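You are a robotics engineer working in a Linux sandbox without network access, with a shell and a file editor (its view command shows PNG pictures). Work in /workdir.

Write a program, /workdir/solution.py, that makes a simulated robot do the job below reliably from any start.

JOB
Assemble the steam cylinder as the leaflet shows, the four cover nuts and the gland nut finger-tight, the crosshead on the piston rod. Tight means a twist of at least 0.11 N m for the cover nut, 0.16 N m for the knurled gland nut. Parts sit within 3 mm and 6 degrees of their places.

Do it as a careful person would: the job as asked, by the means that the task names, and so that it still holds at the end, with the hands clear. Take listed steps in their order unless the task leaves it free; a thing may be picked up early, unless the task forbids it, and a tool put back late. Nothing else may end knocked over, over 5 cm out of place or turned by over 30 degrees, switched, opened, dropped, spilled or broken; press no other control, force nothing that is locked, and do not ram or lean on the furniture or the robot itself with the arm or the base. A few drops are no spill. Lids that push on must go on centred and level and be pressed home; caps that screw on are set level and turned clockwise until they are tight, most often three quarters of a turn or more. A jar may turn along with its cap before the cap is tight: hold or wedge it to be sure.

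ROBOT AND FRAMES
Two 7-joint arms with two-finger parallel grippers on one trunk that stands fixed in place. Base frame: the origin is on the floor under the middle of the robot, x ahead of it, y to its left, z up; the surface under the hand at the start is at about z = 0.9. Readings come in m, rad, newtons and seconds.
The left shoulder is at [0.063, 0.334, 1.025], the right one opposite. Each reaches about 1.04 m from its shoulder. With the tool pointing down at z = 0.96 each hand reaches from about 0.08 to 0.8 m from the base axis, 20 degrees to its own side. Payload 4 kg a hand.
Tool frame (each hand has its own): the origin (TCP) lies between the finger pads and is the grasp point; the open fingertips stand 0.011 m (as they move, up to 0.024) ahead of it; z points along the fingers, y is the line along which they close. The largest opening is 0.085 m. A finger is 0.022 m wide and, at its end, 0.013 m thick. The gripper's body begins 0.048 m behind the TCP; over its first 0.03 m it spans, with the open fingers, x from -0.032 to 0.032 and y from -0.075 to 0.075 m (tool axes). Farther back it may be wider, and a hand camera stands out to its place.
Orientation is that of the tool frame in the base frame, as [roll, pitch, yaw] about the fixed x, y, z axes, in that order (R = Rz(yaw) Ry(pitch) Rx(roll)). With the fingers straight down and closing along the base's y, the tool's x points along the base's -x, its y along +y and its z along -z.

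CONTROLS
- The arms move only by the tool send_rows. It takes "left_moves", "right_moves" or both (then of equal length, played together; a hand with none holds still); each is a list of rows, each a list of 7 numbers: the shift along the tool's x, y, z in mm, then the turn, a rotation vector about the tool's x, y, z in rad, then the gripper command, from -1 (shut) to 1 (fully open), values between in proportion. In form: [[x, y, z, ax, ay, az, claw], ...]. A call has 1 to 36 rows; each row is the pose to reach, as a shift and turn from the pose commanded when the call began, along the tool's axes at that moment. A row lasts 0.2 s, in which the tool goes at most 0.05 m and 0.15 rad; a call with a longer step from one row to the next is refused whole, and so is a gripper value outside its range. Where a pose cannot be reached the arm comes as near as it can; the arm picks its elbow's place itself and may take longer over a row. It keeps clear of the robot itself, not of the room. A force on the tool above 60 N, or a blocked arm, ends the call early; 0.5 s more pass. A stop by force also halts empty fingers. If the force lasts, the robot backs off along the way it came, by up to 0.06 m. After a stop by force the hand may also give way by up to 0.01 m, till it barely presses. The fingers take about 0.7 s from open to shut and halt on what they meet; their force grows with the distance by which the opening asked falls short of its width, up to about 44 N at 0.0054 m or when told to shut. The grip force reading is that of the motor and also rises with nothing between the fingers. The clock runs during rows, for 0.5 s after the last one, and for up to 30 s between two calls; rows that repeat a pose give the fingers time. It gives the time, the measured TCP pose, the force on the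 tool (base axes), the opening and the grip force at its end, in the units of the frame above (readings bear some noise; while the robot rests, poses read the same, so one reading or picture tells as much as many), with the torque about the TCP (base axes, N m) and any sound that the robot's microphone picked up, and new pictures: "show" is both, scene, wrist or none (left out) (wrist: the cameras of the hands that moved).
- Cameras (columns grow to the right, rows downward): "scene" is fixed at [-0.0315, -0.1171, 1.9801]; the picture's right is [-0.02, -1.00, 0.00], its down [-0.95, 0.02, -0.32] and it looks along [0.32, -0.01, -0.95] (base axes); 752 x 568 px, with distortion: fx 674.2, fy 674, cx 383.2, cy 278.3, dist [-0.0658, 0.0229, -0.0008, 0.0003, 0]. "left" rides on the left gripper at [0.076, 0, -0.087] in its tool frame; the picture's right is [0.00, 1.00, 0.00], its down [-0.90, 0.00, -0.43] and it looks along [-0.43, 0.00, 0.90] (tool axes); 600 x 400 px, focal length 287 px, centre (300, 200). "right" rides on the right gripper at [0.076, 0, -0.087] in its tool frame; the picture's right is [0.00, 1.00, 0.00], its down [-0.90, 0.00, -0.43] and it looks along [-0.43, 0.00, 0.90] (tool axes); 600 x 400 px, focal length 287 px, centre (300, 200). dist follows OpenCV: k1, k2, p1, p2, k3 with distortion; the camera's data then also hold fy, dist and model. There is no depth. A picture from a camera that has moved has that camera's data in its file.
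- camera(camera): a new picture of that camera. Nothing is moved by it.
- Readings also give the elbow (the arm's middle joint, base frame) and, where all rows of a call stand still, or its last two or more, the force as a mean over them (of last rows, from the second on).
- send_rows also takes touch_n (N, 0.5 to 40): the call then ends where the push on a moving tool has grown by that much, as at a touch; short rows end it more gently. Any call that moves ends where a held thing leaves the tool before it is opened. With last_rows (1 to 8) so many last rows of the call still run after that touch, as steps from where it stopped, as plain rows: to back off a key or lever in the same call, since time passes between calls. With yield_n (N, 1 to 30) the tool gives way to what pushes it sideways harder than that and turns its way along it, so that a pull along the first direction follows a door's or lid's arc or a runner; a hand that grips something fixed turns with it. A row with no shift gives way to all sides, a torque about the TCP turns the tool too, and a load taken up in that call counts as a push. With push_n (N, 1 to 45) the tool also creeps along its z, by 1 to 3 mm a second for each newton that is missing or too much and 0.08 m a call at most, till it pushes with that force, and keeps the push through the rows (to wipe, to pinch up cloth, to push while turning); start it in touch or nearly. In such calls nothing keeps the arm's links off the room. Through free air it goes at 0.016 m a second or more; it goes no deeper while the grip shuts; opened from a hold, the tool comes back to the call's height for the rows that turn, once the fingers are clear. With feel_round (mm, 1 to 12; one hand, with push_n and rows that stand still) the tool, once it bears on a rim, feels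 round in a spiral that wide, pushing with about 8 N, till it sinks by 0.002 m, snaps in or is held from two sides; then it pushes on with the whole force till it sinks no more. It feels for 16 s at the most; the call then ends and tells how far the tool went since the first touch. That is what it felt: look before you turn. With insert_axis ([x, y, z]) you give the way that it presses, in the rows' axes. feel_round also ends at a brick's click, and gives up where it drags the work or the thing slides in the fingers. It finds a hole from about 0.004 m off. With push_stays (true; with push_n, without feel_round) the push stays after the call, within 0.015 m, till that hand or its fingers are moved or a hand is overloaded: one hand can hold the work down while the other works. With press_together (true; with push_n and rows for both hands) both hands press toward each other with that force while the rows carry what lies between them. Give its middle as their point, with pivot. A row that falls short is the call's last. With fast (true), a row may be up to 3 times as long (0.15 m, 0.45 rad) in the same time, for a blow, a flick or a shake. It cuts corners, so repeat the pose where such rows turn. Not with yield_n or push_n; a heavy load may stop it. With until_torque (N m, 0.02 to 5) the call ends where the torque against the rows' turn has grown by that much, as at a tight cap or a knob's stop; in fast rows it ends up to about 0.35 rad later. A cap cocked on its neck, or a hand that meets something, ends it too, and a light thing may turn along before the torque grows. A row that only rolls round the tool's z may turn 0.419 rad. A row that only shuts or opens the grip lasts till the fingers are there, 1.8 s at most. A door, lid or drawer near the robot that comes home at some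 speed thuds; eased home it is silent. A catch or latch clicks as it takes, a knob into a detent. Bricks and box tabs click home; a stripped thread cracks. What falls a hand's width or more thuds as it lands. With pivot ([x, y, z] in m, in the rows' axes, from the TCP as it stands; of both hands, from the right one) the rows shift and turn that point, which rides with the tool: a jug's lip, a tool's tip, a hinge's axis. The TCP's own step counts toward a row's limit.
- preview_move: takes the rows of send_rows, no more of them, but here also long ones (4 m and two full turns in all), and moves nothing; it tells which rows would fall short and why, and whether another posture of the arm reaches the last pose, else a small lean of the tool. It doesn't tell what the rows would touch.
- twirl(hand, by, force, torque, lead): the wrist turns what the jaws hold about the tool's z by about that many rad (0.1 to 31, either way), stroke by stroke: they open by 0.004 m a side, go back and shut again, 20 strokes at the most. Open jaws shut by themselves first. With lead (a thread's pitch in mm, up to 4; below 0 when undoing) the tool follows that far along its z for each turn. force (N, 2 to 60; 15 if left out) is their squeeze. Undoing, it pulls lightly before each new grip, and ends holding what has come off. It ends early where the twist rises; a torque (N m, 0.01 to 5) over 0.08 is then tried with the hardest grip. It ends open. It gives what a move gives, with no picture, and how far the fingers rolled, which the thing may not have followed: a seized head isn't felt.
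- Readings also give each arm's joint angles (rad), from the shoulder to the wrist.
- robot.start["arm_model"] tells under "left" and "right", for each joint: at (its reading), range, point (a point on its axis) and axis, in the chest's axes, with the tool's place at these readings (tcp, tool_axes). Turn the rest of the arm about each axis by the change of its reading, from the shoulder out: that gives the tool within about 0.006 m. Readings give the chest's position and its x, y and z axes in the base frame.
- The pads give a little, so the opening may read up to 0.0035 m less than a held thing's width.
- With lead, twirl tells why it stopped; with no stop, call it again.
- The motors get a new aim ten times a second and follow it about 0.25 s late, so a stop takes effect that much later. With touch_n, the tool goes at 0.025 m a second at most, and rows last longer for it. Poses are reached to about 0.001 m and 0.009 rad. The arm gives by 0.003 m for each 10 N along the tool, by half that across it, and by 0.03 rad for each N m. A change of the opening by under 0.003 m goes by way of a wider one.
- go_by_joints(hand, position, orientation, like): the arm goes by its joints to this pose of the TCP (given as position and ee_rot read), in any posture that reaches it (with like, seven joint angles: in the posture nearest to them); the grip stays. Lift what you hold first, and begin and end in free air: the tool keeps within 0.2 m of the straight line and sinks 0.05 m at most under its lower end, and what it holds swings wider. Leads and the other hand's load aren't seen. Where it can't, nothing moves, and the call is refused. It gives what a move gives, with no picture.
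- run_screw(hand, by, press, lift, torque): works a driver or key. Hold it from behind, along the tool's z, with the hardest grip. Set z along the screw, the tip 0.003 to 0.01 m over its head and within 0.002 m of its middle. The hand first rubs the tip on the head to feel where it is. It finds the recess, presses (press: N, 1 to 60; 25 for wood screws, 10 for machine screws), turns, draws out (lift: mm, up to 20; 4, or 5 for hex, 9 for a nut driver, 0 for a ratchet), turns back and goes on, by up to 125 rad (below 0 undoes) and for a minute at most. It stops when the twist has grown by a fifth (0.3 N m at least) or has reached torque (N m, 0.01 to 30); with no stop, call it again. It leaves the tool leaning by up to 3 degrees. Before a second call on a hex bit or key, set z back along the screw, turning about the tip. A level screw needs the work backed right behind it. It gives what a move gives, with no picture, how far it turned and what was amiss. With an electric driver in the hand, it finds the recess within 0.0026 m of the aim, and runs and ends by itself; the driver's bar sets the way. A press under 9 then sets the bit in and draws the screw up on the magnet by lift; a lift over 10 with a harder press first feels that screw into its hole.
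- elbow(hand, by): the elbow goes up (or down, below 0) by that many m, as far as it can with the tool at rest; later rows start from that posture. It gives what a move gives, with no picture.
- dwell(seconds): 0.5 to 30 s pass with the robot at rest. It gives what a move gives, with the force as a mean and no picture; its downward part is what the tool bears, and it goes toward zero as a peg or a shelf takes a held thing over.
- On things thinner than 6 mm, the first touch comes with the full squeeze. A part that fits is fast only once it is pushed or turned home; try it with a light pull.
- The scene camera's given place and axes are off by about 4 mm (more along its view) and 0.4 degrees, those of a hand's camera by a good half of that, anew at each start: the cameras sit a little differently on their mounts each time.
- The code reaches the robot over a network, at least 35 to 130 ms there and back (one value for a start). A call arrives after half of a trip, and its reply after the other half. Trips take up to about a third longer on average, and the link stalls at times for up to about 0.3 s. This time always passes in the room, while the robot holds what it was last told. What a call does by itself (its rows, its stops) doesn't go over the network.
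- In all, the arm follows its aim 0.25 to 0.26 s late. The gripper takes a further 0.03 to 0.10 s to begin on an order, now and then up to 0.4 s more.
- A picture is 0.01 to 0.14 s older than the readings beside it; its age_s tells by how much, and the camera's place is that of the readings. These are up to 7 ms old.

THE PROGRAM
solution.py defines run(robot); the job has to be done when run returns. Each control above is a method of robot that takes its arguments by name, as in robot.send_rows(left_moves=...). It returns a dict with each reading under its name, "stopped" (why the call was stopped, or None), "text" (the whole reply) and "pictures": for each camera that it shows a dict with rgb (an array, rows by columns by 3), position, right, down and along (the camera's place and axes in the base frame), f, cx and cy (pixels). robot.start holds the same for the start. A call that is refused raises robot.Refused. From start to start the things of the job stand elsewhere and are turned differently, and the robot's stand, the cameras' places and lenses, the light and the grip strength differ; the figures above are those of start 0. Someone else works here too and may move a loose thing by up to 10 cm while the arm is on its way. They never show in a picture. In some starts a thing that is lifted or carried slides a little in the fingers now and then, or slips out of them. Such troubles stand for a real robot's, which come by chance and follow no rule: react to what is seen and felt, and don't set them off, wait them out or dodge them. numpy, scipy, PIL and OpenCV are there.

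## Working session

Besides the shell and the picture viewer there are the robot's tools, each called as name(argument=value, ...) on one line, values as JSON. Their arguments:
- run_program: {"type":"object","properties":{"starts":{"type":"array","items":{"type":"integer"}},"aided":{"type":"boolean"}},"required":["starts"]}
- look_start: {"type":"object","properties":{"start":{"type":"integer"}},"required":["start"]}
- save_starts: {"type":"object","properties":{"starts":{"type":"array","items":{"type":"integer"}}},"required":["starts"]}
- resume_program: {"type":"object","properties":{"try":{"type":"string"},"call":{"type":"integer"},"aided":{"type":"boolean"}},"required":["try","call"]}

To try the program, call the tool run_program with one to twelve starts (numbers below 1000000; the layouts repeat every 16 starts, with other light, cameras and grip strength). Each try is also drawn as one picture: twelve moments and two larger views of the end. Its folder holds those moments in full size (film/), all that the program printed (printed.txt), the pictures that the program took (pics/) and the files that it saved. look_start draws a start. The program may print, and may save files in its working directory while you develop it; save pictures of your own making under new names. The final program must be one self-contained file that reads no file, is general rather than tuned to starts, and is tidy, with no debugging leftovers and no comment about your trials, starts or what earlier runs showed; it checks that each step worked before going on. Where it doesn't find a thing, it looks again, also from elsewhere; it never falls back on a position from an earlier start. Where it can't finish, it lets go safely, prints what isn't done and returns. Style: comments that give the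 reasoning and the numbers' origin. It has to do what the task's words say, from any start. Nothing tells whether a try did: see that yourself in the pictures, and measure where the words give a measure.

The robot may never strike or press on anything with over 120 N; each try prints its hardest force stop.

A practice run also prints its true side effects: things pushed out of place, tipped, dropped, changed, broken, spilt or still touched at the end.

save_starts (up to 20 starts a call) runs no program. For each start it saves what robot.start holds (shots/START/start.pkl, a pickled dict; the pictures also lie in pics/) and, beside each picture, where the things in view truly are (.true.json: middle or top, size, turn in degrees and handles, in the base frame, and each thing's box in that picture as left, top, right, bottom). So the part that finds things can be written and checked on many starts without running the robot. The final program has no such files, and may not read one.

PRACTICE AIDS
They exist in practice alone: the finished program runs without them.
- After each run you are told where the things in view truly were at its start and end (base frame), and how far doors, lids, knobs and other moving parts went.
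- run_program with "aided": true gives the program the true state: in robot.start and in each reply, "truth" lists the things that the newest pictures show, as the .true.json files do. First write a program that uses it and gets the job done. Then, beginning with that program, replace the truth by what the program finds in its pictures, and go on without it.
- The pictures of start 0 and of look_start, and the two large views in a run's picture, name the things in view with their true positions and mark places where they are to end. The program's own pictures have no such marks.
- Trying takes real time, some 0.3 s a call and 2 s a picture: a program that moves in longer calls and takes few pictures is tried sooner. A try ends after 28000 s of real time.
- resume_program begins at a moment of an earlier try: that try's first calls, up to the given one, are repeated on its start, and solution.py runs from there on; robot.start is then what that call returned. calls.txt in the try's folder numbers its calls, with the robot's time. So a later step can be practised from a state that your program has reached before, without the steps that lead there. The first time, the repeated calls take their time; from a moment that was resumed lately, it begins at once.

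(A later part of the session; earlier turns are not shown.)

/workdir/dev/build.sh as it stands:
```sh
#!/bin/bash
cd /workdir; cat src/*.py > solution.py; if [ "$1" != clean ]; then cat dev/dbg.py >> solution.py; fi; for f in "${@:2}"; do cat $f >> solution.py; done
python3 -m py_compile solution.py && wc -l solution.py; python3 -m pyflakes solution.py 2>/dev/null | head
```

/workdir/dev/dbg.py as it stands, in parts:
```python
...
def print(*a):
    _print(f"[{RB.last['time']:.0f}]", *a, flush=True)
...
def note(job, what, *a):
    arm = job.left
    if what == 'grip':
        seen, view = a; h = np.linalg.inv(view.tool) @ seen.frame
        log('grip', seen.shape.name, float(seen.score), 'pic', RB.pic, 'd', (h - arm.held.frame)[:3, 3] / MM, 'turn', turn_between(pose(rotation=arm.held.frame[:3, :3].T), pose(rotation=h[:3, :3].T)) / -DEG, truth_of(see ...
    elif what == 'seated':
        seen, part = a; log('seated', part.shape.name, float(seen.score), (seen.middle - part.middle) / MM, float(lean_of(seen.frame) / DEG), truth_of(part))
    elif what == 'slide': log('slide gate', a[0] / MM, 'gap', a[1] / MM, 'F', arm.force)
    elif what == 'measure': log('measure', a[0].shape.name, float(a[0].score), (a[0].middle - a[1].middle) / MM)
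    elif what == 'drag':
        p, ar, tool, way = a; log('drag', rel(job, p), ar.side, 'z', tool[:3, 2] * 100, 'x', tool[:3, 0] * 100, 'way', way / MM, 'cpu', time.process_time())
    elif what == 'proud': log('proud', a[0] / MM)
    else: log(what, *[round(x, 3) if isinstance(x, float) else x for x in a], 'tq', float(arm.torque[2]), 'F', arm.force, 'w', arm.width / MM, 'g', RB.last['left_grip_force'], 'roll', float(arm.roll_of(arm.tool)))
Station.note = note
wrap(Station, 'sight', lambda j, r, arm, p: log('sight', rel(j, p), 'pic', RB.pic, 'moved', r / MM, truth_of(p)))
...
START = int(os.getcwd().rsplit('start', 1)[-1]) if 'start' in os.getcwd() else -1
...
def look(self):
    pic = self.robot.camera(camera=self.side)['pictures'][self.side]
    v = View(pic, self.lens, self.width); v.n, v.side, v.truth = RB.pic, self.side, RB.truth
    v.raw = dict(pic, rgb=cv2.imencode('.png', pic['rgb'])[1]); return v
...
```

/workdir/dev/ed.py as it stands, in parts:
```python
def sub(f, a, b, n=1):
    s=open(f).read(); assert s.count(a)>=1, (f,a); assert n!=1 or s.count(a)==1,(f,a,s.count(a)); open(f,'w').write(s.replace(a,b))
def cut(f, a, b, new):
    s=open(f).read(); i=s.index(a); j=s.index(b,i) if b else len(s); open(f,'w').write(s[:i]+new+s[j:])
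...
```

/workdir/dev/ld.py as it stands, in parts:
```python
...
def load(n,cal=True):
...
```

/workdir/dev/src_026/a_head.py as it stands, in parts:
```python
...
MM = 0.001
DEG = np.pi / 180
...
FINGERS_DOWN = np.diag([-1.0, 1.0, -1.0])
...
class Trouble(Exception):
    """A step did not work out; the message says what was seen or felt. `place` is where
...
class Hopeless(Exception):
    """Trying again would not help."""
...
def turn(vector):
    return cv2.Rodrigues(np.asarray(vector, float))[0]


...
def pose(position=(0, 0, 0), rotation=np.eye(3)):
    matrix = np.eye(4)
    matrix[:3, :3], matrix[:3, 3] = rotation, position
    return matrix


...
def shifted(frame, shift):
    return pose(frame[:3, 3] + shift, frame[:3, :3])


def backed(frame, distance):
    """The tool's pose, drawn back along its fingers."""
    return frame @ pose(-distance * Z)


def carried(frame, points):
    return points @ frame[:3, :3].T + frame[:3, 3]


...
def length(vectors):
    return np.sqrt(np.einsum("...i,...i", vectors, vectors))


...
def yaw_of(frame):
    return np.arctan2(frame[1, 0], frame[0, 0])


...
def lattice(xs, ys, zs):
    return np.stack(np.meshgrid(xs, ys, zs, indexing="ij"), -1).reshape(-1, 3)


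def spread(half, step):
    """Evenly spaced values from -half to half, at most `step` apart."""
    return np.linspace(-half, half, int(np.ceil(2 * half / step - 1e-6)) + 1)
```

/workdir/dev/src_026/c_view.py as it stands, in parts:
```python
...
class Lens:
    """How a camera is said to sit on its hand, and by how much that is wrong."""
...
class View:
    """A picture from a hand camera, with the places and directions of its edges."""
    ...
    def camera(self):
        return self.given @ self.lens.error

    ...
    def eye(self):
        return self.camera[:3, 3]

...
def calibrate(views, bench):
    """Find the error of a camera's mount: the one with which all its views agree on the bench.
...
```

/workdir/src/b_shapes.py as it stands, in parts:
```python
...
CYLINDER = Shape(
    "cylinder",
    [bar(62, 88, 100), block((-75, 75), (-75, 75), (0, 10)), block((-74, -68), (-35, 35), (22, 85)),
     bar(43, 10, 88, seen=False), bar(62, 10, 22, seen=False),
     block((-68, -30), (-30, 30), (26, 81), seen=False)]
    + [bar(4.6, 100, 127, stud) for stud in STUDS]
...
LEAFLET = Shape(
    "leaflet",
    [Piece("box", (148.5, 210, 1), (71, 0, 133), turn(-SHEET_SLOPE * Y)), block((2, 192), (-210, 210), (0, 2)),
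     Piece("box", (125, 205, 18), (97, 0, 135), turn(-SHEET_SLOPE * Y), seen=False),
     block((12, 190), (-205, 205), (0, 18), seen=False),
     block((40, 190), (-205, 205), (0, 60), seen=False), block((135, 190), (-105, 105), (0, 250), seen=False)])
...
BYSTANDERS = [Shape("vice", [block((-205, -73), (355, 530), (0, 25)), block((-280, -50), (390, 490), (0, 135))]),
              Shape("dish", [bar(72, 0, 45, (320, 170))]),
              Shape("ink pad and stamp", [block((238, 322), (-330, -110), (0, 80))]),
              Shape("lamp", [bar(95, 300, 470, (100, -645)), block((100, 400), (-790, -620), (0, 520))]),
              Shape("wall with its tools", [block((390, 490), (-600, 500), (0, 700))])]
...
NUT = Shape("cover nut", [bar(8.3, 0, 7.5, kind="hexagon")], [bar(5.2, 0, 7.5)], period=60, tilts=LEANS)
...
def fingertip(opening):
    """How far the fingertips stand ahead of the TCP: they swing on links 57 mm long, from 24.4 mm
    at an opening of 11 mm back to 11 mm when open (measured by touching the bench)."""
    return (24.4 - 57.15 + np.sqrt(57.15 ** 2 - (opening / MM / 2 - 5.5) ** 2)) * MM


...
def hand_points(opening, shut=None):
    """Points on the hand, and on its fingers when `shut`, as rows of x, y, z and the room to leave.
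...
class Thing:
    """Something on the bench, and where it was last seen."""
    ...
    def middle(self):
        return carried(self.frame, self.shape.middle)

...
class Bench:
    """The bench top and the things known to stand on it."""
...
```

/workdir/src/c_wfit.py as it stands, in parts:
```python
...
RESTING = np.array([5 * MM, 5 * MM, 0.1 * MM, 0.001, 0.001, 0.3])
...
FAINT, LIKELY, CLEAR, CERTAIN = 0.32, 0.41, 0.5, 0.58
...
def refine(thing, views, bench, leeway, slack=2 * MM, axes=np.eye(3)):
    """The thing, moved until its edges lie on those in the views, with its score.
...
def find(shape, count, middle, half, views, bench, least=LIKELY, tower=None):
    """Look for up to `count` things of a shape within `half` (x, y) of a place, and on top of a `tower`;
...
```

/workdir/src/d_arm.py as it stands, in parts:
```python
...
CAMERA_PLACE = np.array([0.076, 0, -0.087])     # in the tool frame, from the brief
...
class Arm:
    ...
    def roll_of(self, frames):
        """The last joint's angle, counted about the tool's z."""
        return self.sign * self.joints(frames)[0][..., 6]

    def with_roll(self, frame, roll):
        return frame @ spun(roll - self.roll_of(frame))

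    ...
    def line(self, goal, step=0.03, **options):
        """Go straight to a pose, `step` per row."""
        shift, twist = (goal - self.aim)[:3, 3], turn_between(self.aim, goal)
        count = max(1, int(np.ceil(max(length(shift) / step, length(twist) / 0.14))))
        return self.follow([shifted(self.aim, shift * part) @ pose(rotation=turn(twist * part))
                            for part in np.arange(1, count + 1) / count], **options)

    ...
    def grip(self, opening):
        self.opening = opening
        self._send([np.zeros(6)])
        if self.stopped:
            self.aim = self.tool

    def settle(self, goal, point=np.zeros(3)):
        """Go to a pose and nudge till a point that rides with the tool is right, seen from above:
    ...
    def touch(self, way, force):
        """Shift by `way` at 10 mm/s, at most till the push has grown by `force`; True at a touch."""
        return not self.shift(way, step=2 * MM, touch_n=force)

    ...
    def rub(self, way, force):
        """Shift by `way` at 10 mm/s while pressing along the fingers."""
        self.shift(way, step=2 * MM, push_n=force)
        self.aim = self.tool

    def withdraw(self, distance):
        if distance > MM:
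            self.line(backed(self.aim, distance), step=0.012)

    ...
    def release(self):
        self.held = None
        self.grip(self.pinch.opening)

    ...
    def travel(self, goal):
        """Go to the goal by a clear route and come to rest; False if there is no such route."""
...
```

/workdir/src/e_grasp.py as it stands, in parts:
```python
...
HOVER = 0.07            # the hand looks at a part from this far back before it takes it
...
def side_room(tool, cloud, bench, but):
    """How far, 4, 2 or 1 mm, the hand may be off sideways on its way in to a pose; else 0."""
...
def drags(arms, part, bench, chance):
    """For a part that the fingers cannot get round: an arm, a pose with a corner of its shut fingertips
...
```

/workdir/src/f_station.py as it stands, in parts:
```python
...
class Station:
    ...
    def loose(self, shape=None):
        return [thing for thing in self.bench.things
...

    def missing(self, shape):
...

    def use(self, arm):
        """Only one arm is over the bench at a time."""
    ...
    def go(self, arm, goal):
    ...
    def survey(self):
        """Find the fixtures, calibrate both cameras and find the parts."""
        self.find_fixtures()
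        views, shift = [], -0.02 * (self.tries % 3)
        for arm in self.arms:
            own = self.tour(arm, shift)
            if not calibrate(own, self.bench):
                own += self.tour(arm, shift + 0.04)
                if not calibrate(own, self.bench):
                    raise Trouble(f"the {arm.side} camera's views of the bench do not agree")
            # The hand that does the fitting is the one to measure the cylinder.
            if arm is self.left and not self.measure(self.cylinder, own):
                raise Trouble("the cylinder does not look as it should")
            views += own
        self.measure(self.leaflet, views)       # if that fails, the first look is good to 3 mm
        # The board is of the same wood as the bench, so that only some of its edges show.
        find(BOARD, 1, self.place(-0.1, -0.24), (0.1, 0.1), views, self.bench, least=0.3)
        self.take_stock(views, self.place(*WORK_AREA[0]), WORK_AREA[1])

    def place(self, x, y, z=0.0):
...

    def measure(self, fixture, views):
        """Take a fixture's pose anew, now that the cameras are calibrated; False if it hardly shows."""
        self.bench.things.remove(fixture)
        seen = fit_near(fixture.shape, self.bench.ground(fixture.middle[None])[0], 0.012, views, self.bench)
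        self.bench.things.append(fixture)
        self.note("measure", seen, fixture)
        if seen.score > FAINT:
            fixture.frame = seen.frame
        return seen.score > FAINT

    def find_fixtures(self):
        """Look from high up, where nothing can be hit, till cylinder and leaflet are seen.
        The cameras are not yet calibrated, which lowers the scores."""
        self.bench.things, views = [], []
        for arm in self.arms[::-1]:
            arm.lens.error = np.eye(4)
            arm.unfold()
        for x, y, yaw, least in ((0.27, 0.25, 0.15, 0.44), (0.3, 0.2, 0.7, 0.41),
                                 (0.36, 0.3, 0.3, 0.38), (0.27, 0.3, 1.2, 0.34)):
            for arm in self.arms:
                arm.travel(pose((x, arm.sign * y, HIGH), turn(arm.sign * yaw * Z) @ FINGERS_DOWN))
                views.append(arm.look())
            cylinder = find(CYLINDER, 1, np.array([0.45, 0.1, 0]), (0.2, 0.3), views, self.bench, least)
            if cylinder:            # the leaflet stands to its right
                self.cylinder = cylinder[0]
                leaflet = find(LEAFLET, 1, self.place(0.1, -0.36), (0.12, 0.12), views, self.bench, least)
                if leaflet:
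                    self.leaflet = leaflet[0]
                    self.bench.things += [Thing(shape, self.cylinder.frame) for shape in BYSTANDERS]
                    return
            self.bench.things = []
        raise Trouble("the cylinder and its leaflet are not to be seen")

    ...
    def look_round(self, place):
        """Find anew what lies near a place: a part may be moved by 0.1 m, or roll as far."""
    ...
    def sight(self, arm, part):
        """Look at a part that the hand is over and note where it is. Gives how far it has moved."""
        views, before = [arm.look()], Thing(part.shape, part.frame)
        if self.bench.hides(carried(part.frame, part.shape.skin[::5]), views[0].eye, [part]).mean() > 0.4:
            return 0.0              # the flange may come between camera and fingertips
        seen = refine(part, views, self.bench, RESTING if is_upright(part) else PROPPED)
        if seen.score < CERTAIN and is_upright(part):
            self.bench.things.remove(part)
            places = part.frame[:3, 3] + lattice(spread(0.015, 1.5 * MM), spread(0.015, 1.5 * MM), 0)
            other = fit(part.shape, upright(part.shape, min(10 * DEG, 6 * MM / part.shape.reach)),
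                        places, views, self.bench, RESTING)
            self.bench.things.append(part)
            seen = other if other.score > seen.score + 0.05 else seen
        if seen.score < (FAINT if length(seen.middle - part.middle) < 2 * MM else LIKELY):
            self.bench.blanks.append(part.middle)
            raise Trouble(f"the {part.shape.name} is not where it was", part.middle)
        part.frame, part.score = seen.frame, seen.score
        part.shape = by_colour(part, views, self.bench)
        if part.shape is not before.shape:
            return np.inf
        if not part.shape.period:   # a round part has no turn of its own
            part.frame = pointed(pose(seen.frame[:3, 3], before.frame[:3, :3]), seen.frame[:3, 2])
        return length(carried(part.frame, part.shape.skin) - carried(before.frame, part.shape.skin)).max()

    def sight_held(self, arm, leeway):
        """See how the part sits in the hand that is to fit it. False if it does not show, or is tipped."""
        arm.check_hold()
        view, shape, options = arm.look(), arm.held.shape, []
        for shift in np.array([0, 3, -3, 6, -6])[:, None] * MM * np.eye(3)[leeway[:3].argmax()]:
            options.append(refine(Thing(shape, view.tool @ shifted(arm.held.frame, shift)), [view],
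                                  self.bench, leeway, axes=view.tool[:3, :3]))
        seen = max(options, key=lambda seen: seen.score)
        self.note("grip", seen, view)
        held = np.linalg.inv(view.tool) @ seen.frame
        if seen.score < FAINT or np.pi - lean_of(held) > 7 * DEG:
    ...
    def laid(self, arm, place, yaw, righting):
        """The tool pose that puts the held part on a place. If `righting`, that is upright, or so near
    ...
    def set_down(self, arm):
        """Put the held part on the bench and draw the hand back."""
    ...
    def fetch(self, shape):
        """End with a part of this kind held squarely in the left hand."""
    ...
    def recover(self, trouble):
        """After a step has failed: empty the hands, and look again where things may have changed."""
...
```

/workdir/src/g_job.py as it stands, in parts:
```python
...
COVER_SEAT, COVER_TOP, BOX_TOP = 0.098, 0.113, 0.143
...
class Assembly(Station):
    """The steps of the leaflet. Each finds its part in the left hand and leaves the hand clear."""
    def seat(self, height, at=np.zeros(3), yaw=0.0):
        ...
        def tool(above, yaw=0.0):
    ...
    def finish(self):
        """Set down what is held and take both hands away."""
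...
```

```bash
cd /workdir; cat dev/t_plan.py | sed -n 1,30p; cat > dev/t_leaf.py <<'E'
exec(open('/workdir/dev/ld.py').read())
import json,re,glob
L0=None
def views_of(run):
    L=sorted([f for f in os.listdir(f'{run}/pics') if f.endswith('.png') and not f.startswith('000')],key=lambda f:int(f.split('_')[0]))
    log=open(run+'/log.txt').read()
    m=re.search(r'fixtures \S+ \S+ pics (\d+)',log); s=re.search(r'stock (\d+)',log); c=re.search(r'survey \[(.*?)\] (\S+)',log)
    if not (m and s and c): return None
    lens={}
    for side in ('left','right'):
        l=Lens.__new__(Lens); l.error=np.eye(4); l.mount=pose(CAMERA_PLACE,Rotation.from_matrix(np.array([[0,1,0],[-.903,0,-.43],[-.43,0,.903]]).T).as_matrix()); lens[side]=l
    V=[]
    for f in L[:int(s[1])]:
        d=json.load(open(f'{run}/pics/{f[:-4]}.json')); d['rgb']=cv2.imread(f'{run}/pics/{f}')[:,:,::-1].copy(); side='left' if 'left' in f else 'right'
        v=View(d,lens[side],.0853); v.side=side; v.rgb=d['rgb']; V.append(v)
    return V[:int(m[1])],V[int(m[1]):],pose(np.array([float(x) for x in c[1].split()])*MM,turn(float(c[2])*DEG*Z))
if __name__=='__main__':
  runs=sorted(glob.glob('runs/02[1-9]*')+glob.glob('runs/030*'))[int(sys.argv[1])::2]
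  for run in runs:
    r=os.path.exists(run+'/log.txt') and views_of(run)
    if not r: continue
    first,V,cyl=r; b=Bench(); b.things=[Thing(CYLINDER,cyl)]; at=carried(cyl,np.array([.1,-.36,0]))
    def rel(t): return f'{((t[0].middle-cyl[:3,3])/MM).round()[:2].astype(int).tolist()} {yaw_of(t[0].frame)/DEG:.1f} {t[0].score:.2f}' if t else 'none'
    a=find(LEAFLET,1,at,(.04,.04),first,b,.41); b.things+=[Thing(s,cyl) for s in BYSTANDERS]
    for s in ('left','right'): calibrate([v for v in V if v.side==s],b)
    for t in a: b.things.remove(t)
    t0=time.process_time(); c=find(LEAFLET,1,at,(.12,.12),V,b,.5)
    print(run[5:],len(first),rel(a),'|',rel(c),f'{time.process_time()-t0:.0f}s',flush=True)
E
(python3 dev/t_leaf.py 0 > /tmp/a.txt 2>&1 & python3 dev/t_leaf.py 1 > /tmp/b.txt 2>&1; wait); cat /tmp/a.txt /tmp/b.txt | sort
```

```text
# plan coverage: each part of each layout, grasp + route from park, + set-down plan
exec(open('/workdir/dev/t_why.py').read().split("if __name__")[0])
def job_of(n):
    r=Fake(n); j=Assembly(r); b=j.bench
    b.things=[Thing(ALL[nm],f) for nm,f in pickle.load(open(f'data/{n}/things.pkl','rb'))]
    j.cylinder=b.things[0]; b.things+=[Thing(s,j.cylinder.frame) for s in BYSTANDERS if all(t.shape is not s for t in b.things)]
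    r.elbow=lambda **k: dict(r.r)
    for a in j.arms[::-1]: a.unfold(); a.park()
    return j
def rel(j,p): return f"{p.shape.name.split()[-1]}{((p.middle-j.cylinder.frame[:3,3])/MM).round().astype(int).tolist()}T{lean_of(p.frame)/DEG:.0f}"
def fake_take(j,part,g):
    arm=j.use(g.arm); arm.opening=g.pinch.opening
    if not arm.travel(backed(g.tool,HOVER)): return False
    arm.opening=g.pinch.width; arm.grip(g.pinch.width)
    arm.held=Thing(part.shape,np.linalg.inv(g.tool)@part.frame); arm.pinch,arm.held_width,arm.source=g.pinch,arm.width,part; j.bench.things.remove(part); return True
def move(j,part,out,force=False):
    for k in range(4):
        g=best_grasp([j.left],part,j.bench,only_square=True)
        if g and g.cost<=7.5 and not force: return part,g
        force=False
        g=best_grasp(j.arms,part,j.bench)
        if g is None or (g.cost>18 and part.shape.reach<.02):
            pl=(drags(j.arms,part,j.bench,j.chance) or [None])[0]
            out.append(f'{rel(j,part)} DRAG {g and round(g.cost)} '+('NOPLAN' if not pl else f'{pl[0].side} '+('' if j.use(pl[0]).route(backed(pl[1],HOVER)) else 'NOROUTE'))); return None,None
        s=f'{rel(j,part)} {g.arm.side[0]}{g.cost:.0f}'
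        if not fake_take(j,part,g): out.append(s+' NOROUTE'); return None,None
        try: part=j.set_down(g.arm)
        except Hopeless: out.append(s+' NOSPOT'); g.arm.held=None; return None,None
        out.append(s+'>'+rel(j,part))
    out.append('LOOP'); return None,None
                                         ~~~~~~~~^^^^^
                                         ~~~~~~~~^^^^^
                         ~~~~~~~~~~^^^^^^^^^^^^^^^
                         ~~~~~~~~~~^^^^^^^^^^^^^^^
    L=sorted([f for f in os.listdir(f'{run}/pics') if f.endswith('.png') and not f.startswith('000')],key=lambda f:int(f.split('_')[0]))
    L=sorted([f for f in os.listdir(f'{run}/pics') if f.endswith('.png') and not f.startswith('000')],key=lambda f:int(f.split('_')[0]))
    r=os.path.exists(run+'/log.txt') and views_of(run)
    r=os.path.exists(run+'/log.txt') and views_of(run)
  File "/workdir/dev/t_leaf.py", line 20, in <module>
  File "/workdir/dev/t_leaf.py", line 20, in <module>
  File "/workdir/dev/t_leaf.py", line 5, in views_of
  File "/workdir/dev/t_leaf.py", line 5, in views_of
FileNotFoundError: [Errno 2] No such file or directory: 'runs/021_start0/pics'
FileNotFoundError: [Errno 2] No such file or directory: 'runs/021_start10/pics'
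Traceback (most recent call last):
Traceback (most recent call last):
```

```bash
cd /workdir; ls -d runs/*/pics | tr '\n' ' '; sed -i "s#r=os.path.exists(run+'/log.txt') and#r=os.path.exists(run+'/log.txt') and os.path.exists(run+'/pics') and#; s#sorted(glob.glob('runs/02\[1-9\]\*')+glob.glob('runs/030\*'))#sorted(p[:-5] for p in glob.glob('runs/0[123]*/pics'))#" dev/t_leaf.py
(python3 dev/t_leaf.py 0 > /tmp/a.txt 2>&1 & python3 dev/t_leaf.py 1 > /tmp/b.txt 2>&1; wait); echo; cat /tmp/a.txt /tmp/b.txt | sort
```

```text
runs/022_start2/pics runs/023_start101/pics runs/023_start102/pics runs/023_start103/pics runs/023_start104/pics runs/023_start105/pics runs/023_start13/pics runs/023_start15/pics runs/023_start2/pics runs/024_start0/pics runs/025_start0/pics runs/026_start11/pics runs/026_start13/pics runs/026_start2/pics runs/026_start9/pics runs/027_start200/pics runs/027_start201/pics runs/027_start202/pics runs/027_start203/pics runs/028_start204/pics runs/029_start200/pics runs/030_start205/pics runs/030_start207/pics runs/030_start209/pics runs/030_start210/pics runs/030_start213/pics runs/030_start217/pics runs/030_start219/pics runs/030_start220/pics runs/031_start210/pics 
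026_start11 2 [97, -360] -0.1 0.52 | [96, -360] -0.0 0.76 3s
026_start13 2 [95, -358] 0.3 0.50 | [96, -361] -0.2 0.75 3s
026_start2 2 [101, -361] -1.0 0.55 | [101, -362] -1.1 0.74 3s
026_start9 2 [98, -355] -0.2 0.52 | [97, -359] -0.0 0.74 3s
027_start200 4 [95, -360] 0.2 0.46 | [96, -361] -0.1 0.75 3s
027_start201 2 [97, -362] -0.0 0.47 | [96, -360] -0.2 0.75 3s
027_start202 2 [96, -358] 0.2 0.54 | [96, -360] 0.0 0.77 4s
027_start203 2 [96, -361] -0.1 0.50 | [97, -359] 0.1 0.76 3s
028_start204 4 [95, -356] -0.4 0.54 | [96, -361] -0.1 0.74 3s
029_start200 4 [101, -360] 0.3 0.41 | [96, -361] -0.1 0.78 3s
030_start205 2 [95, -361] -0.1 0.44 | [96, -360] -0.1 0.78 3s
030_start207 4 [93, -358] -0.1 0.50 | [95, -360] -0.2 0.74 3s
030_start209 4 [101, -360] 0.1 0.47 | [98, -360] -0.1 0.71 3s
030_start210 2 [103, -361] -0.4 0.48 | [99, -471] -1.0 0.65 3s
030_start213 4 [94, -357] 0.4 0.55 | [97, -361] 0.0 0.77 4s
030_start217 2 [98, -361] -0.0 0.55 | [98, -360] -0.1 0.76 3s
030_start219 2 [98, -360] 0.3 0.50 | [98, -360] -0.0 0.73 3s
030_start220 2 [99, -363] 0.2 0.47 | [97, -360] -0.0 0.76 4s
```

```bash
cd /workdir; grep -h "measure cyl" runs/0[23]*/log.txt | awk '{printf "%s ", $4}'; echo; cat > dev/t_leaf2.py <<'E'
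exec(open('/workdir/dev/t_leaf.py').read().split("if __name__")[0])
runs=sorted(p[:-5] for p in glob.glob('runs/0[123]*/pics'))[int(sys.argv[1])::2]
for run in runs:
    r=os.path.exists(run+'/log.txt') and views_of(run)
    if not r: continue
    first,V,cyl=r; b=Bench(); 
    def rel(t): return f'{((t[0].middle-cyl[:3,3])/MM).round(1)[:2].tolist()} {yaw_of(t[0].frame)/DEG:.1f} {t[0].score:.2f}' if t else 'none'
    c0=find(CYLINDER,1,np.array([.45,.1,0]),(.2,.3),first,b,.41); at=carried(c0[0].frame,np.array([.1,-.36,0]))
    a=find(LEAFLET,1,at,(.04,.04),first,b,.38); b.things+=[Thing(s,cyl) for s in BYSTANDERS]
    for s in ('left','right'): calibrate([v for v in V if v.side==s],b)
    b.things.remove(c0[0]); c1=find(CYLINDER,1,c0[0].middle,(.03,.03),[v for v in V if v.side=='left'],b,.5)
    b.things.remove(a[0]); c=find(LEAFLET,1,a[0].middle,(.03,.03),V,b,.5)
    print(run[5:],rel(c0),rel(c1),'|',rel(a),rel(c),flush=True)
E
(python3 dev/t_leaf2.py 0 > /tmp/a.txt 2>&1 & python3 dev/t_leaf2.py 1 > /tmp/b.txt 2>&1; wait); echo; cat /tmp/a.txt /tmp/b.txt | sort
```

```text
0.73 0.71 0.70 0.69 0.74 0.75 0.69 0.72 0.71 0.72 0.70 0.62 0.75 0.73 0.71 0.71 0.72 0.75 0.74 0.70 0.72 0.69 0.73 0.69 0.62 0.73 0.74 0.74 0.66 0.70 0.74 0.71 0.72 0.74 0.73 0.70 0.73 0.65 0.65 

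026_start11 [0.1, 1.1] 0.4 0.57 [-0.0, 0.0] -0.0 0.69 | [96.8, -359.9] -0.1 0.52 [95.7, -359.7] -0.0 0.76
026_start13 [-2.7, 0.8] 0.1 0.58 [0.0, -0.1] -0.0 0.74 | [95.3, -358.5] 0.3 0.51 [95.7, -360.6] -0.2 0.76
026_start2 [-1.4, 2.0] 0.2 0.56 [0.0, -0.1] 0.1 0.69 | [101.2, -360.9] -1.0 0.55 [100.9, -362.5] -1.1 0.73
026_start9 [2.7, -0.1] 0.0 0.48 [0.0, -0.0] 0.1 0.62 | [98.5, -355.1] -0.2 0.52 [96.5, -358.8] -0.0 0.74
027_start200 [-2.3, 0.7] 0.1 0.55 [0.0, -0.0] -0.0 0.73 | [95.1, -359.7] 0.2 0.46 [96.2, -360.8] -0.1 0.75
027_start201 [0.7, -2.8] -0.0 0.58 [0.0, 0.0] -0.0 0.74 | [96.5, -361.5] 0.0 0.47 [95.7, -360.3] -0.2 0.75
027_start202 [0.5, 0.6] 0.1 0.58 [-0.0, -0.1] -0.0 0.74 | [96.6, -358.5] 0.2 0.53 [96.2, -359.3] 0.0 0.76
027_start203 [-0.3, 0.5] 0.1 0.56 [-0.0, 0.0] 0.0 0.66 | [96.5, -360.6] -0.1 0.50 [96.8, -359.3] 0.1 0.76
028_start204 [0.6, 2.6] -0.2 0.52 [-0.0, 0.0] 0.2 0.70 | [94.5, -355.7] -0.3 0.54 [95.6, -360.5] -0.1 0.74
029_start200 [-2.2, 1.0] 0.1 0.57 [0.1, -0.0] -0.0 0.74 | [95.0, -359.0] 0.2 0.48 [95.8, -360.6] -0.1 0.77
030_start205 [3.3, -2.7] -0.4 0.45 [0.0, -0.0] -0.0 0.71 | [95.0, -361.4] -0.1 0.44 [96.4, -360.2] -0.1 0.78
030_start207 [-2.3, 1.0] -0.3 0.44 [0.0, 0.0] -0.1 0.72 | [92.8, -357.7] -0.1 0.49 [95.4, -360.2] -0.2 0.74
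030_start209 [-0.8, 1.2] -0.2 0.67 [-0.0, -0.1] -0.1 0.74 | [99.7, -359.5] 0.1 0.49 [97.8, -360.4] -0.1 0.71
030_start210 [1.2, -1.6] 0.1 0.55 [-0.1, 0.0] 0.0 0.73 | [103.4, -361.1] -0.3 0.49 none
030_start213 [-2.1, 1.1] -0.1 0.46 [0.1, -0.1] 0.0 0.70 | [94.3, -357.1] 0.4 0.55 [97.1, -360.7] 0.0 0.77
030_start217 [1.2, 1.3] 0.0 0.55 [0.0, 0.0] 0.0 0.73 | [97.8, -361.2] -0.0 0.55 [97.5, -360.2] -0.1 0.76
030_start219 [-0.2, -0.1] -0.0 0.54 [-0.0, -0.0] -0.0 0.65 | [98.4, -359.5] 0.3 0.49 [97.8, -359.9] -0.0 0.73
030_start220 [1.5, -2.2] 0.2 0.47 [-0.1, -0.1] 0.1 0.65 | [99.4, -362.7] 0.2 0.47 [96.7, -360.2] -0.0 0.75
```

```bash
cd /workdir; python3 - <<'E'
s=open('dev/t_leaf2.py').read()
i=s.index("    b.things.remove(c0[0])")
s=s[:i]+'''    def meas(t,V):
        b.things.remove(t)
        o=[refine(Thing(t.shape,shifted(t.frame,d)),V,b,RESTING,4*MM) for d in lattice(*[spread(6*MM,6*MM)]*2,0)]
        o=max(o,key=lambda t:t.score); o=refine(o,V,b,RESTING); b.things.append(o); return [o]
    t0=time.process_time(); c1=meas(c0[0],[v for v in V if v.side=='left']); c=meas(a[0],V)
    print(run[5:],rel(c0),rel(c1),(c1[0].frame[2,3]/MM).round(1),'|',rel(a),rel(c),round(time.process_time()-t0),flush=True)
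'''
open('dev/t_leaf2.py','w').write(s)
E
(python3 dev/t_leaf2.py 0 > /tmp/a.txt 2>&1 & python3 dev/t_leaf2.py 1 > /tmp/b.txt 2>&1; wait); echo; cat /tmp/a.txt /tmp/b.txt | sort; cat dev/ed.py
```

```text
026_start11 [0.1, 1.1] 0.4 0.57 [-0.0, 0.0] -0.0 0.69 899.9 | [96.8, -359.9] -0.1 0.52 [95.8, -359.7] -0.0 0.78 3
026_start13 [-2.7, 0.8] 0.1 0.58 [0.0, -0.1] -0.0 0.73 900.1 | [95.3, -358.5] 0.3 0.51 [95.8, -360.6] -0.2 0.77 3
026_start2 [-1.4, 2.0] 0.2 0.56 [0.0, -0.1] 0.1 0.69 900.1 | [101.2, -360.9] -1.0 0.55 [101.1, -362.1] -1.2 0.74 2
026_start9 [2.7, -0.1] 0.0 0.48 [0.0, -0.0] 0.1 0.62 899.6 | [98.5, -355.1] -0.2 0.52 [96.6, -358.7] -0.0 0.75 3
027_start200 [-2.3, 0.7] 0.1 0.55 [0.0, -0.0] -0.0 0.74 899.9 | [95.1, -359.7] 0.2 0.46 [96.4, -360.6] -0.1 0.76 3
027_start201 [0.7, -2.8] -0.0 0.58 [0.0, 0.0] -0.0 0.74 900.0 | [96.5, -361.5] 0.0 0.47 [95.7, -360.2] -0.2 0.76 2
027_start202 [0.5, 0.6] 0.1 0.58 [-0.0, -0.1] -0.0 0.74 899.9 | [96.6, -358.5] 0.2 0.53 [96.3, -359.3] 0.0 0.77 2
027_start203 [-0.3, 0.5] 0.1 0.56 [-0.0, 0.0] 0.0 0.66 899.9 | [96.5, -360.6] -0.1 0.50 [97.0, -359.2] 0.0 0.78 2
028_start204 [0.6, 2.6] -0.2 0.52 [-0.0, 0.0] 0.2 0.70 900.1 | [94.5, -355.7] -0.3 0.54 [95.7, -360.4] -0.1 0.75 3
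029_start200 [-2.2, 1.0] 0.1 0.57 [0.1, -0.0] -0.0 0.74 900.1 | [95.0, -359.0] 0.2 0.48 [95.9, -360.5] -0.1 0.78 2
030_start205 [3.3, -2.7] -0.4 0.45 [0.0, -0.0] -0.0 0.71 899.9 | [95.0, -361.4] -0.1 0.44 [96.4, -360.1] -0.1 0.79 3
030_start207 [-2.3, 1.0] -0.3 0.44 [0.0, 0.0] -0.1 0.72 899.7 | [92.8, -357.7] -0.1 0.49 [95.4, -360.1] -0.2 0.75 2
030_start209 [-0.8, 1.2] -0.2 0.67 [-0.0, -0.1] -0.1 0.74 899.8 | [99.7, -359.5] 0.1 0.49 [97.9, -360.6] -0.1 0.73 2
030_start210 [1.2, -1.6] 0.1 0.55 [-0.1, 0.0] 0.0 0.73 899.9 | [103.4, -361.1] -0.3 0.49 [100.7, -361.0] -1.2 0.74 3
030_start213 [-2.1, 1.1] -0.1 0.46 [0.1, -0.1] 0.0 0.70 899.9 | [94.3, -357.1] 0.4 0.55 [97.2, -360.6] 0.0 0.78 3
030_start217 [1.2, 1.3] 0.0 0.55 [0.0, 0.0] 0.0 0.72 900.0 | [97.8, -361.2] -0.0 0.55 [97.6, -360.2] -0.1 0.77 3
030_start219 [-0.2, -0.1] -0.0 0.54 [0.0, -0.0] -0.0 0.65 899.8 | [98.4, -359.5] 0.3 0.49 [97.8, -359.8] -0.0 0.75 3
030_start220 [1.5, -2.2] 0.2 0.47 [-0.0, -0.1] 0.1 0.65 900.1 | [99.4, -362.7] 0.2 0.47 [96.8, -360.1] -0.0 0.77 3
def sub(f, a, b, n=1):
    s=open(f).read(); assert s.count(a)>=1, (f,a); assert n!=1 or s.count(a)==1,(f,a,s.count(a)); open(f,'w').write(s.replace(a,b))
def cut(f, a, b, new):
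    s=open(f).read(); i=s.index(a); j=s.index(b,i) if b else len(s); open(f,'w').write(s[:i]+new+s[j:])
A,B,C,W,D,E,F,G=['/workdir/src/'+f+'.py' for f in 'a_head b_shapes c_view c_wfit d_arm e_grasp f_station g_job'.split()]
```

```bash
cd /workdir; python3 - <<'E'
exec(open('dev/ed.py').read())
sub(F,'''            if arm is self.left and not self.measure(self.cylinder, own):
                raise Trouble("the cylinder does not look as it should")
            views += own
        self.measure(self.leaflet, views)       # if that fails, the first look is good to 3 mm
''','''            if arm is self.left:
                self.measure(self.cylinder, own)
            views += own
        self.measure(self.leaflet, views)
''')
cut(F,'    def measure(self','    def find_fixtures','''    def measure(self, fixture, views):
        """Take a fixture's pose anew, now that the cameras are calibrated: the first look is good to 6 mm."""
        self.bench.things.remove(fixture)
        fits = [refine(Thing(fixture.shape, shifted(fixture.frame, shift)), views, self.bench, RESTING, 4 * MM)
                for shift in lattice(*[spread(6 * MM, 6 * MM)] * 2, 0)]
        seen = refine(max(fits, key=lambda seen: seen.score), views, self.bench, RESTING)
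        self.bench.things.append(fixture)
        self.note("measure", seen, fixture)
        if seen.score < LIKELY:
            raise Trouble(f"the {fixture.shape.name} does not look as it should")
        fixture.frame = seen.frame

''')
sub(F,'''            if cylinder:            # the leaflet stands to its right
                self.cylinder = cylinder[0]
                leaflet = find(LEAFLET, 1, self.place(0.1, -0.36), (0.12, 0.12), views, self.bench, least)
''','''            if cylinder:
                # The leaflet stands to its right. Its long edges would also fit one column of its print
                # farther along, 0.1 m, so the search is widened only when it has failed.
                self.cylinder, half = cylinder[0], 0.04 * (1 + self.tries // 2)
                leaflet = find(LEAFLET, 1, self.place(0.1, -0.36), (half, half), views, self.bench, least)
''')
sub(G,'''            self.bench.things.append(part)
            return
        arm.grip(0.017)             # just round the rod, over the ring's face
        arm.touch(-0.018 * Z, 8)
        proud = arm.tool[2, 3] - fingertip(arm.width) - seat[2, 3]
        self.note("proud", proud)
        arm.withdraw(0.045)
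        if proud > 3 * MM:
            raise Hopeless(f"the packing stands {proud / MM:.0f} mm out of the stuffing box")
''','''            self.bench.things.append(part)
        else:
            self.press_packing()

    def press_packing(self):
        """Press on its face till the fingertips rest on the stuffing box. If it has caught on the
        rim, let it and the rod come free, and press again from other sides."""
        arm = self.left
        above = self.seat(BOX_TOP + 0.012 + fingertip(0.017)) @ pose(rotation=FINGERS_DOWN)
        for force in (8, 8, 14, 20, 25):
            arm.grip(0.017)         # just round the rod
            arm.touch(-0.018 * Z, force)
            proud = arm.tool[2, 3] - fingertip(arm.width) - self.place(0, 0, BOX_TOP)[2]
            self.note("proud", proud)
            if proud < 3 * MM:
                return arm.withdraw(0.045)
            arm.grip(0.033)
            arm.withdraw(0.012 - proud)
            roll = arm.roll_of(arm.aim)
            arm.settle(arm.with_roll(above, roll - np.copysign(60 * DEG, roll)))
        arm.withdraw(0.045)
        raise Hopeless(f"the packing stands {proud / MM:.0f} mm out of the stuffing box")
''')
s=open('dev/dbg.py').read()
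s=s.replace("    elif what == 'proud': log('proud', a[0] / MM)","""    elif what == 'proud':
        if a[0] > .003: arm.look()
        log('proud', a[0] / MM, [(t['name'], t['centre'], t['tilt']) for t in RB.truth if a[0] > .003 and t['centre'][2] > 1.0 and t['name'] in ('neck bush', 'packing ring')])""")
open('dev/dbg.py','w').write(s)
E
sed -n 205,214p runs/030_start205/calls.txt; cat dev/x4.py; cat dev/p.py
cat > solution.py <<'E'
import numpy as np
def run(robot):
    r=robot.camera(camera='left'); print(robot.start['left_position'],[(t['name'],t['centre'],t['tilt']) for t in r['truth'] if t['name'] in('cover nut',)])
E
```

```text
205 535.5 s elbow
206 538.5 s send_rows
207 539.4 s send_rows
208 540.2 s send_rows
209 541.9 s send_rows
210 545.7 s send_rows
211 547.5 s send_rows
212 553.1 s send_rows
213 558.5 s send_rows
214 560.1 s elbow

# soak: START -> (steps, names of the parts to drop in turn)
import copy
PLAN = {}
def exp_run(robot, steps, drops, umax=.13):
    job = Assembly(robot); rng = np.random.default_rng(START); state = dict(at=None)
    N = dict(gasket=GASKET, piston=PISTON, cover=COVER, nut=NUT, bush=BUSH, ring=RING, gland=GLAND, cross=CROSSHEAD)
    def carry():
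        job.bring([job.seat(.15, yaw=y * np.pi / 2) for y in range(4)], ROD_TOP); job.set_down(job.left)
    S = dict(gasket=(GASKET, job.fit_gasket), piston=(PISTON, job.fit_piston), room=(None, job.clear_surroundings), cover=(COVER, job.fit_cover),
             nut=(NUT, job.fit_nut), bush=(BUSH, job.fit_packing), ring=(RING, job.fit_packing), gland=(GLAND, job.fit_gland), cross=(CROSSHEAD, job.fit_crosshead),
             xcross=(CROSSHEAD, carry), xgland=(GLAND, carry))
    def drop():
        arm = job.left; sh = arm.held.shape
        for _ in range(50):
            u, az = umax * rng.random(), rng.uniform(60, 270) * DEG
            at = u * heading(az) + (STUDS[rng.integers(4)] * MM if sh is NUT else 0)
            h = (STUD_TOP if sh in (NUT, GASKET, PISTON) and at[:2] @ at[:2] > .03 ** 2 or sh in (GASKET, PISTON) else ROD_TOP) + .015 + rng.uniform(0, .02)
            if at[0] > -.13 and arm.travel(job.seat(h, at, rng.uniform(0, 7)) @ np.linalg.inv(arm.held.frame)): break
        arm.check_hold()
        v = -unit(at) * .02
        arm.opening = arm.pinch.opening + .01; arm.follow([shifted(arm.aim, v * .3), shifted(arm.aim, v * .5)]); arm.twist(3); arm.grip(0.0)
        log('DROPPED', sh.name, (at / MM).round(), h / MM, 'pic', RB.pic, 'call', RB.n)
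        state['dropped'] = True
        arm.check_hold()
    _loc, _every = job.locate, job.look_everywhere
    def locate(sh):
        if RB.last['time'] - state.get('t0', 0) > 500: raise Hopeless('out of time')
        return _loc(sh)
    def every(shift=0.):
        if shift: raise Hopeless('not seen')
        _every()
    job.locate, job.look_everywhere = locate, every
    try:
        job.survey()
        for s in steps.split():
            state['t0'] = RB.last['time']; job.attempt(*S[s]); print('done', s)
        for name in drops.split():
            state['t0'] = RB.last['time']
            if name[0] == '+':
                job.attempt(*S[name[1:]]); print('done', name); continue
            real, name = name[-1] == '!', name.rstrip('!'); sh = N[name]
            if PARTS[sh] - sum(p.shape is sh for p in job.fitted) < 1: continue
            state['dropped'] = False; t0 = RB.last['time']
            def step():
                if not state['dropped']: return drop()
                S[name][1]() if real else job.set_down(job.left)
            try:
                job.attempt(sh, step); print('RECOVERED', name, round(RB.last['time'] - t0))
            except Hopeless as t:
                print('FAILED', name, t, 'pic', RB.pic); log('FAILED')
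                if any(a.held for a in job.arms): break
                PARTS[sh] -= 1
                if job.loose(sh) and job.missing(sh) < 0:
                    p = min(job.loose(sh), key=lambda part: length(part.middle - job.cylinder.middle)); p.shape = copy.copy(sh)
    except (Trouble, Hopeless, robot.Refused) as t:
        print('GIVING UP', t)
    job.finish()
_full = _run
def _run(robot):
    return exp_run(robot, *PLAN[START]) if START in PLAN else _full(robot)
PLAN.update({200+k: ('', 'gasket gasket! piston piston! +room cover cover!', .16) for k in range(8)})
```

resume_program(try="030_start205", call=211, aided=true)

```text
start 205: the program ran to its end; ended at 524 s after 1 calls; force stops 1, the hardest at 71 N; side effects: none; picture: runs/032_start205/film.png
truly, at the start (base frame, m): piston with rod middle [0.544, 0.007, 0.972], turned 99.0 degrees; copper gasket middle [0.311, 0.21, 0.915], turned -90.0 degrees; back cover middle [0.52, 0.341, 0.922], turned -129.0 degrees; neck bush middle [0.525, 0.103, 0.904], turned 15.0 degrees; packing ring middle [0.294, 0.079, 0.904], turned 85.0 degrees; packing ring middle [0.267, -0.033, 0.904], turned -32.0 degrees; crosshead middle [0.312, -0.447, 0.927], turned 14.0 degrees; cover nut middle [0.468, -0.051, 0.909], turned -70.0 degrees; cover nut middle [0.309, -0.236, 0.912], turned 14.0 degrees; cover nut middle [0.313, -0.323, 0.912], turned 91.0 degrees; knurled gland nut middle [0.318, -0.378, 0.908], turned 6.0 degrees; cylinder leaflet middle [0.502, -0.33, 1.033], turned -90.0 degrees; job card middle [0.686, 0.03, 0.9], turned -84.0 degrees; ink pad middle [0.686, -0.14, 0.908], turned -90.0 degrees; steel parts dish middle [0.726, 0.2, 0.921], turned -90.0 degrees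; rubber stamp middle [0.686, -0.27, 0.939], turned -90.0 degrees
truly, at the end (base frame, m): piston with rod middle [0.39, 0.033, 1.061], turned 108.0 degrees; copper gasket middle [0.406, 0.03, 1.001], turned -90.0 degrees; back cover middle [0.52, 0.341, 0.922], turned -129.0 degrees; neck bush middle [0.525, 0.103, 0.904], turned 15.0 degrees; packing ring middle [0.294, 0.079, 0.904], turned 85.0 degrees; packing ring middle [0.267, -0.033, 0.904], turned -32.0 degrees; crosshead middle [0.312, -0.447, 0.927], turned 14.0 degrees; cover nut middle [0.468, -0.051, 0.909], turned -70.0 degrees; cover nut middle [0.309, -0.236, 0.912], turned 14.0 degrees; cover nut middle [0.313, -0.323, 0.912], turned 91.0 degrees; knurled gland nut middle [0.318, -0.378, 0.908], turned 6.0 degrees; second fitting bench drawer middle [0.417, -0.273, 0.777], slid to 0.0 (shut 0.0, open 0.445); cylinder leaflet middle [0.53, -0.334, 1.033], turned -97.0 degrees; job card middle [0.686, 0.03, 0.9], turned -84.0 degrees; ink pad middle [0.723, -0.147, 0.908], turned -91.0 degrees; chip brush middle [0.386, -0.71, 0.908], turned 5.0 degrees
truly, parts that move: vice jaw slides from 0 (shut) to 80 (open) mm: 0 at the start, 0 to 0 on the way, 0 at the end; vice screw bar turns from 0 (shut) to 200 (open) degrees: 0 at the start, 0 to 0 on the way, 0 at the end; second fitting bench drawer slides from 0 (shut) to 445 (open) mm: 0 at the start, 0 to 0 on the way, 0 at the end; left fitting bench drawer slides from 0 (shut) to 445 (open) mm: 0 at the start, 0 to 0 on the way, 0 at the end
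[0.3704, -0.0753, 0.9943] [('cover nut', [0.468, -0.051, 0.909], 45), ('cover nut', [0.309, -0.236, 0.912], 0), ('cover nut', [0.313, -0.323, 0.912], 0)]
```

```bash
cd /workdir; cat > dev/x5.py <<'E'

# wedge experiment
def exp_run(robot):
    job = Assembly(robot); job.survey(); arm = job.use(job.left); rng = np.random.default_rng(START)
    def truth_near(p):
        T = [t for t in RB.truth if t['name'] == 'cover nut']
        return [(((t['centre'] - job.cylinder.frame[:3, 3]) / MM).round().astype(int).tolist(), t['tilt']) for t in T if length((t['centre'] - p)[:2]) < .1]
    def early(spot):
        arm.opening = 0.0
        tool = arm.with_roll(pose(spot + (fingertip(0) + .02) * Z, FINGERS_DOWN), 0.0)
        job.go(arm, tool); arm.touch(-.026 * Z, 3)
        return arm.tool[2, 3] - fingertip(0) - job.bench.height
    spot = job.place(-.11, .075)
    for k in range(14):
        try:
            nuts = job.loose(NUT)
            if not nuts: break
            on = [p for p in nuts if p.middle[2] > .911 and length((p.middle - job.cylinder.middle)[:2]) < .11]
            if not on:
                job.fetch(NUT)
                for _ in range(30):
                    at = job.place(-.066, rng.choice([-1, 1]) * rng.uniform(.060, .067), .010) if rng.random() < .0 else job.place(-.066, rng.uniform(.060, .067), .010)
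                    tool = job.laid(arm, at, rng.uniform(0, 7), True)
                    if side_room(shifted(tool, 2 * MM * Z), hand_points(.026, .017), job.bench, []) >= MM and arm.travel(shifted(tool, .025 * Z)): break
                else:
                    print('no place'); job.set_down(arm); continue
                part = Thing(NUT, tool @ arm.held.frame, .7); arm.touch(-.033 * Z, 3); arm.release(); arm.withdraw(HOVER); job.bench.things.append(part)
            else: part = on[0]
            force = (5, 9, 14)[k % 3]
            for a, tool, way in drags([arm], part, job.bench, job.chance):
                arm.opening = 0.0
                if arm.travel(backed(tool, HOVER)):
                    arm.line(backed(tool, 0.012), step=5 * MM, touch_n=6); arm.settle(backed(tool, 0.008))
                    if arm.touch(tool[:3, 2] * 0.024, 3): arm.rub(way, force)
                    arm.withdraw(HOVER); job.look_round(part.middle)
                    print('drag', k, force, (way / MM).round(), 'missing', job.missing(NUT), truth_near(part.middle))
                    break
            if job.missing(NUT):
                spot = job.place(-.13, .1) 
                print('early', early(spot) / MM)
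                for name, f in (('press10', lambda: arm.touch(-.012 * Z, 10)), ('rub10', lambda: arm.rub(.015 * Y, 10)), ('press25', lambda: arm.touch(-.02 * Z, 25)), ('rub25', lambda: arm.rub(-.015 * Y, 25))):
                    f(); arm.withdraw(.04); spot = spot + .03 * Y * (-1); e = early(spot); print(name, e / MM)
                    if e < .003: break
                arm.withdraw(.07); job.look_round(spot); print('missing', job.missing(NUT))
        except Trouble as t:
            print('trouble', t); job.recover(t)
    job.finish()
_run = exp_run
E
dev/build.sh x dev/x5.py
```

```text
2170 solution.py
```

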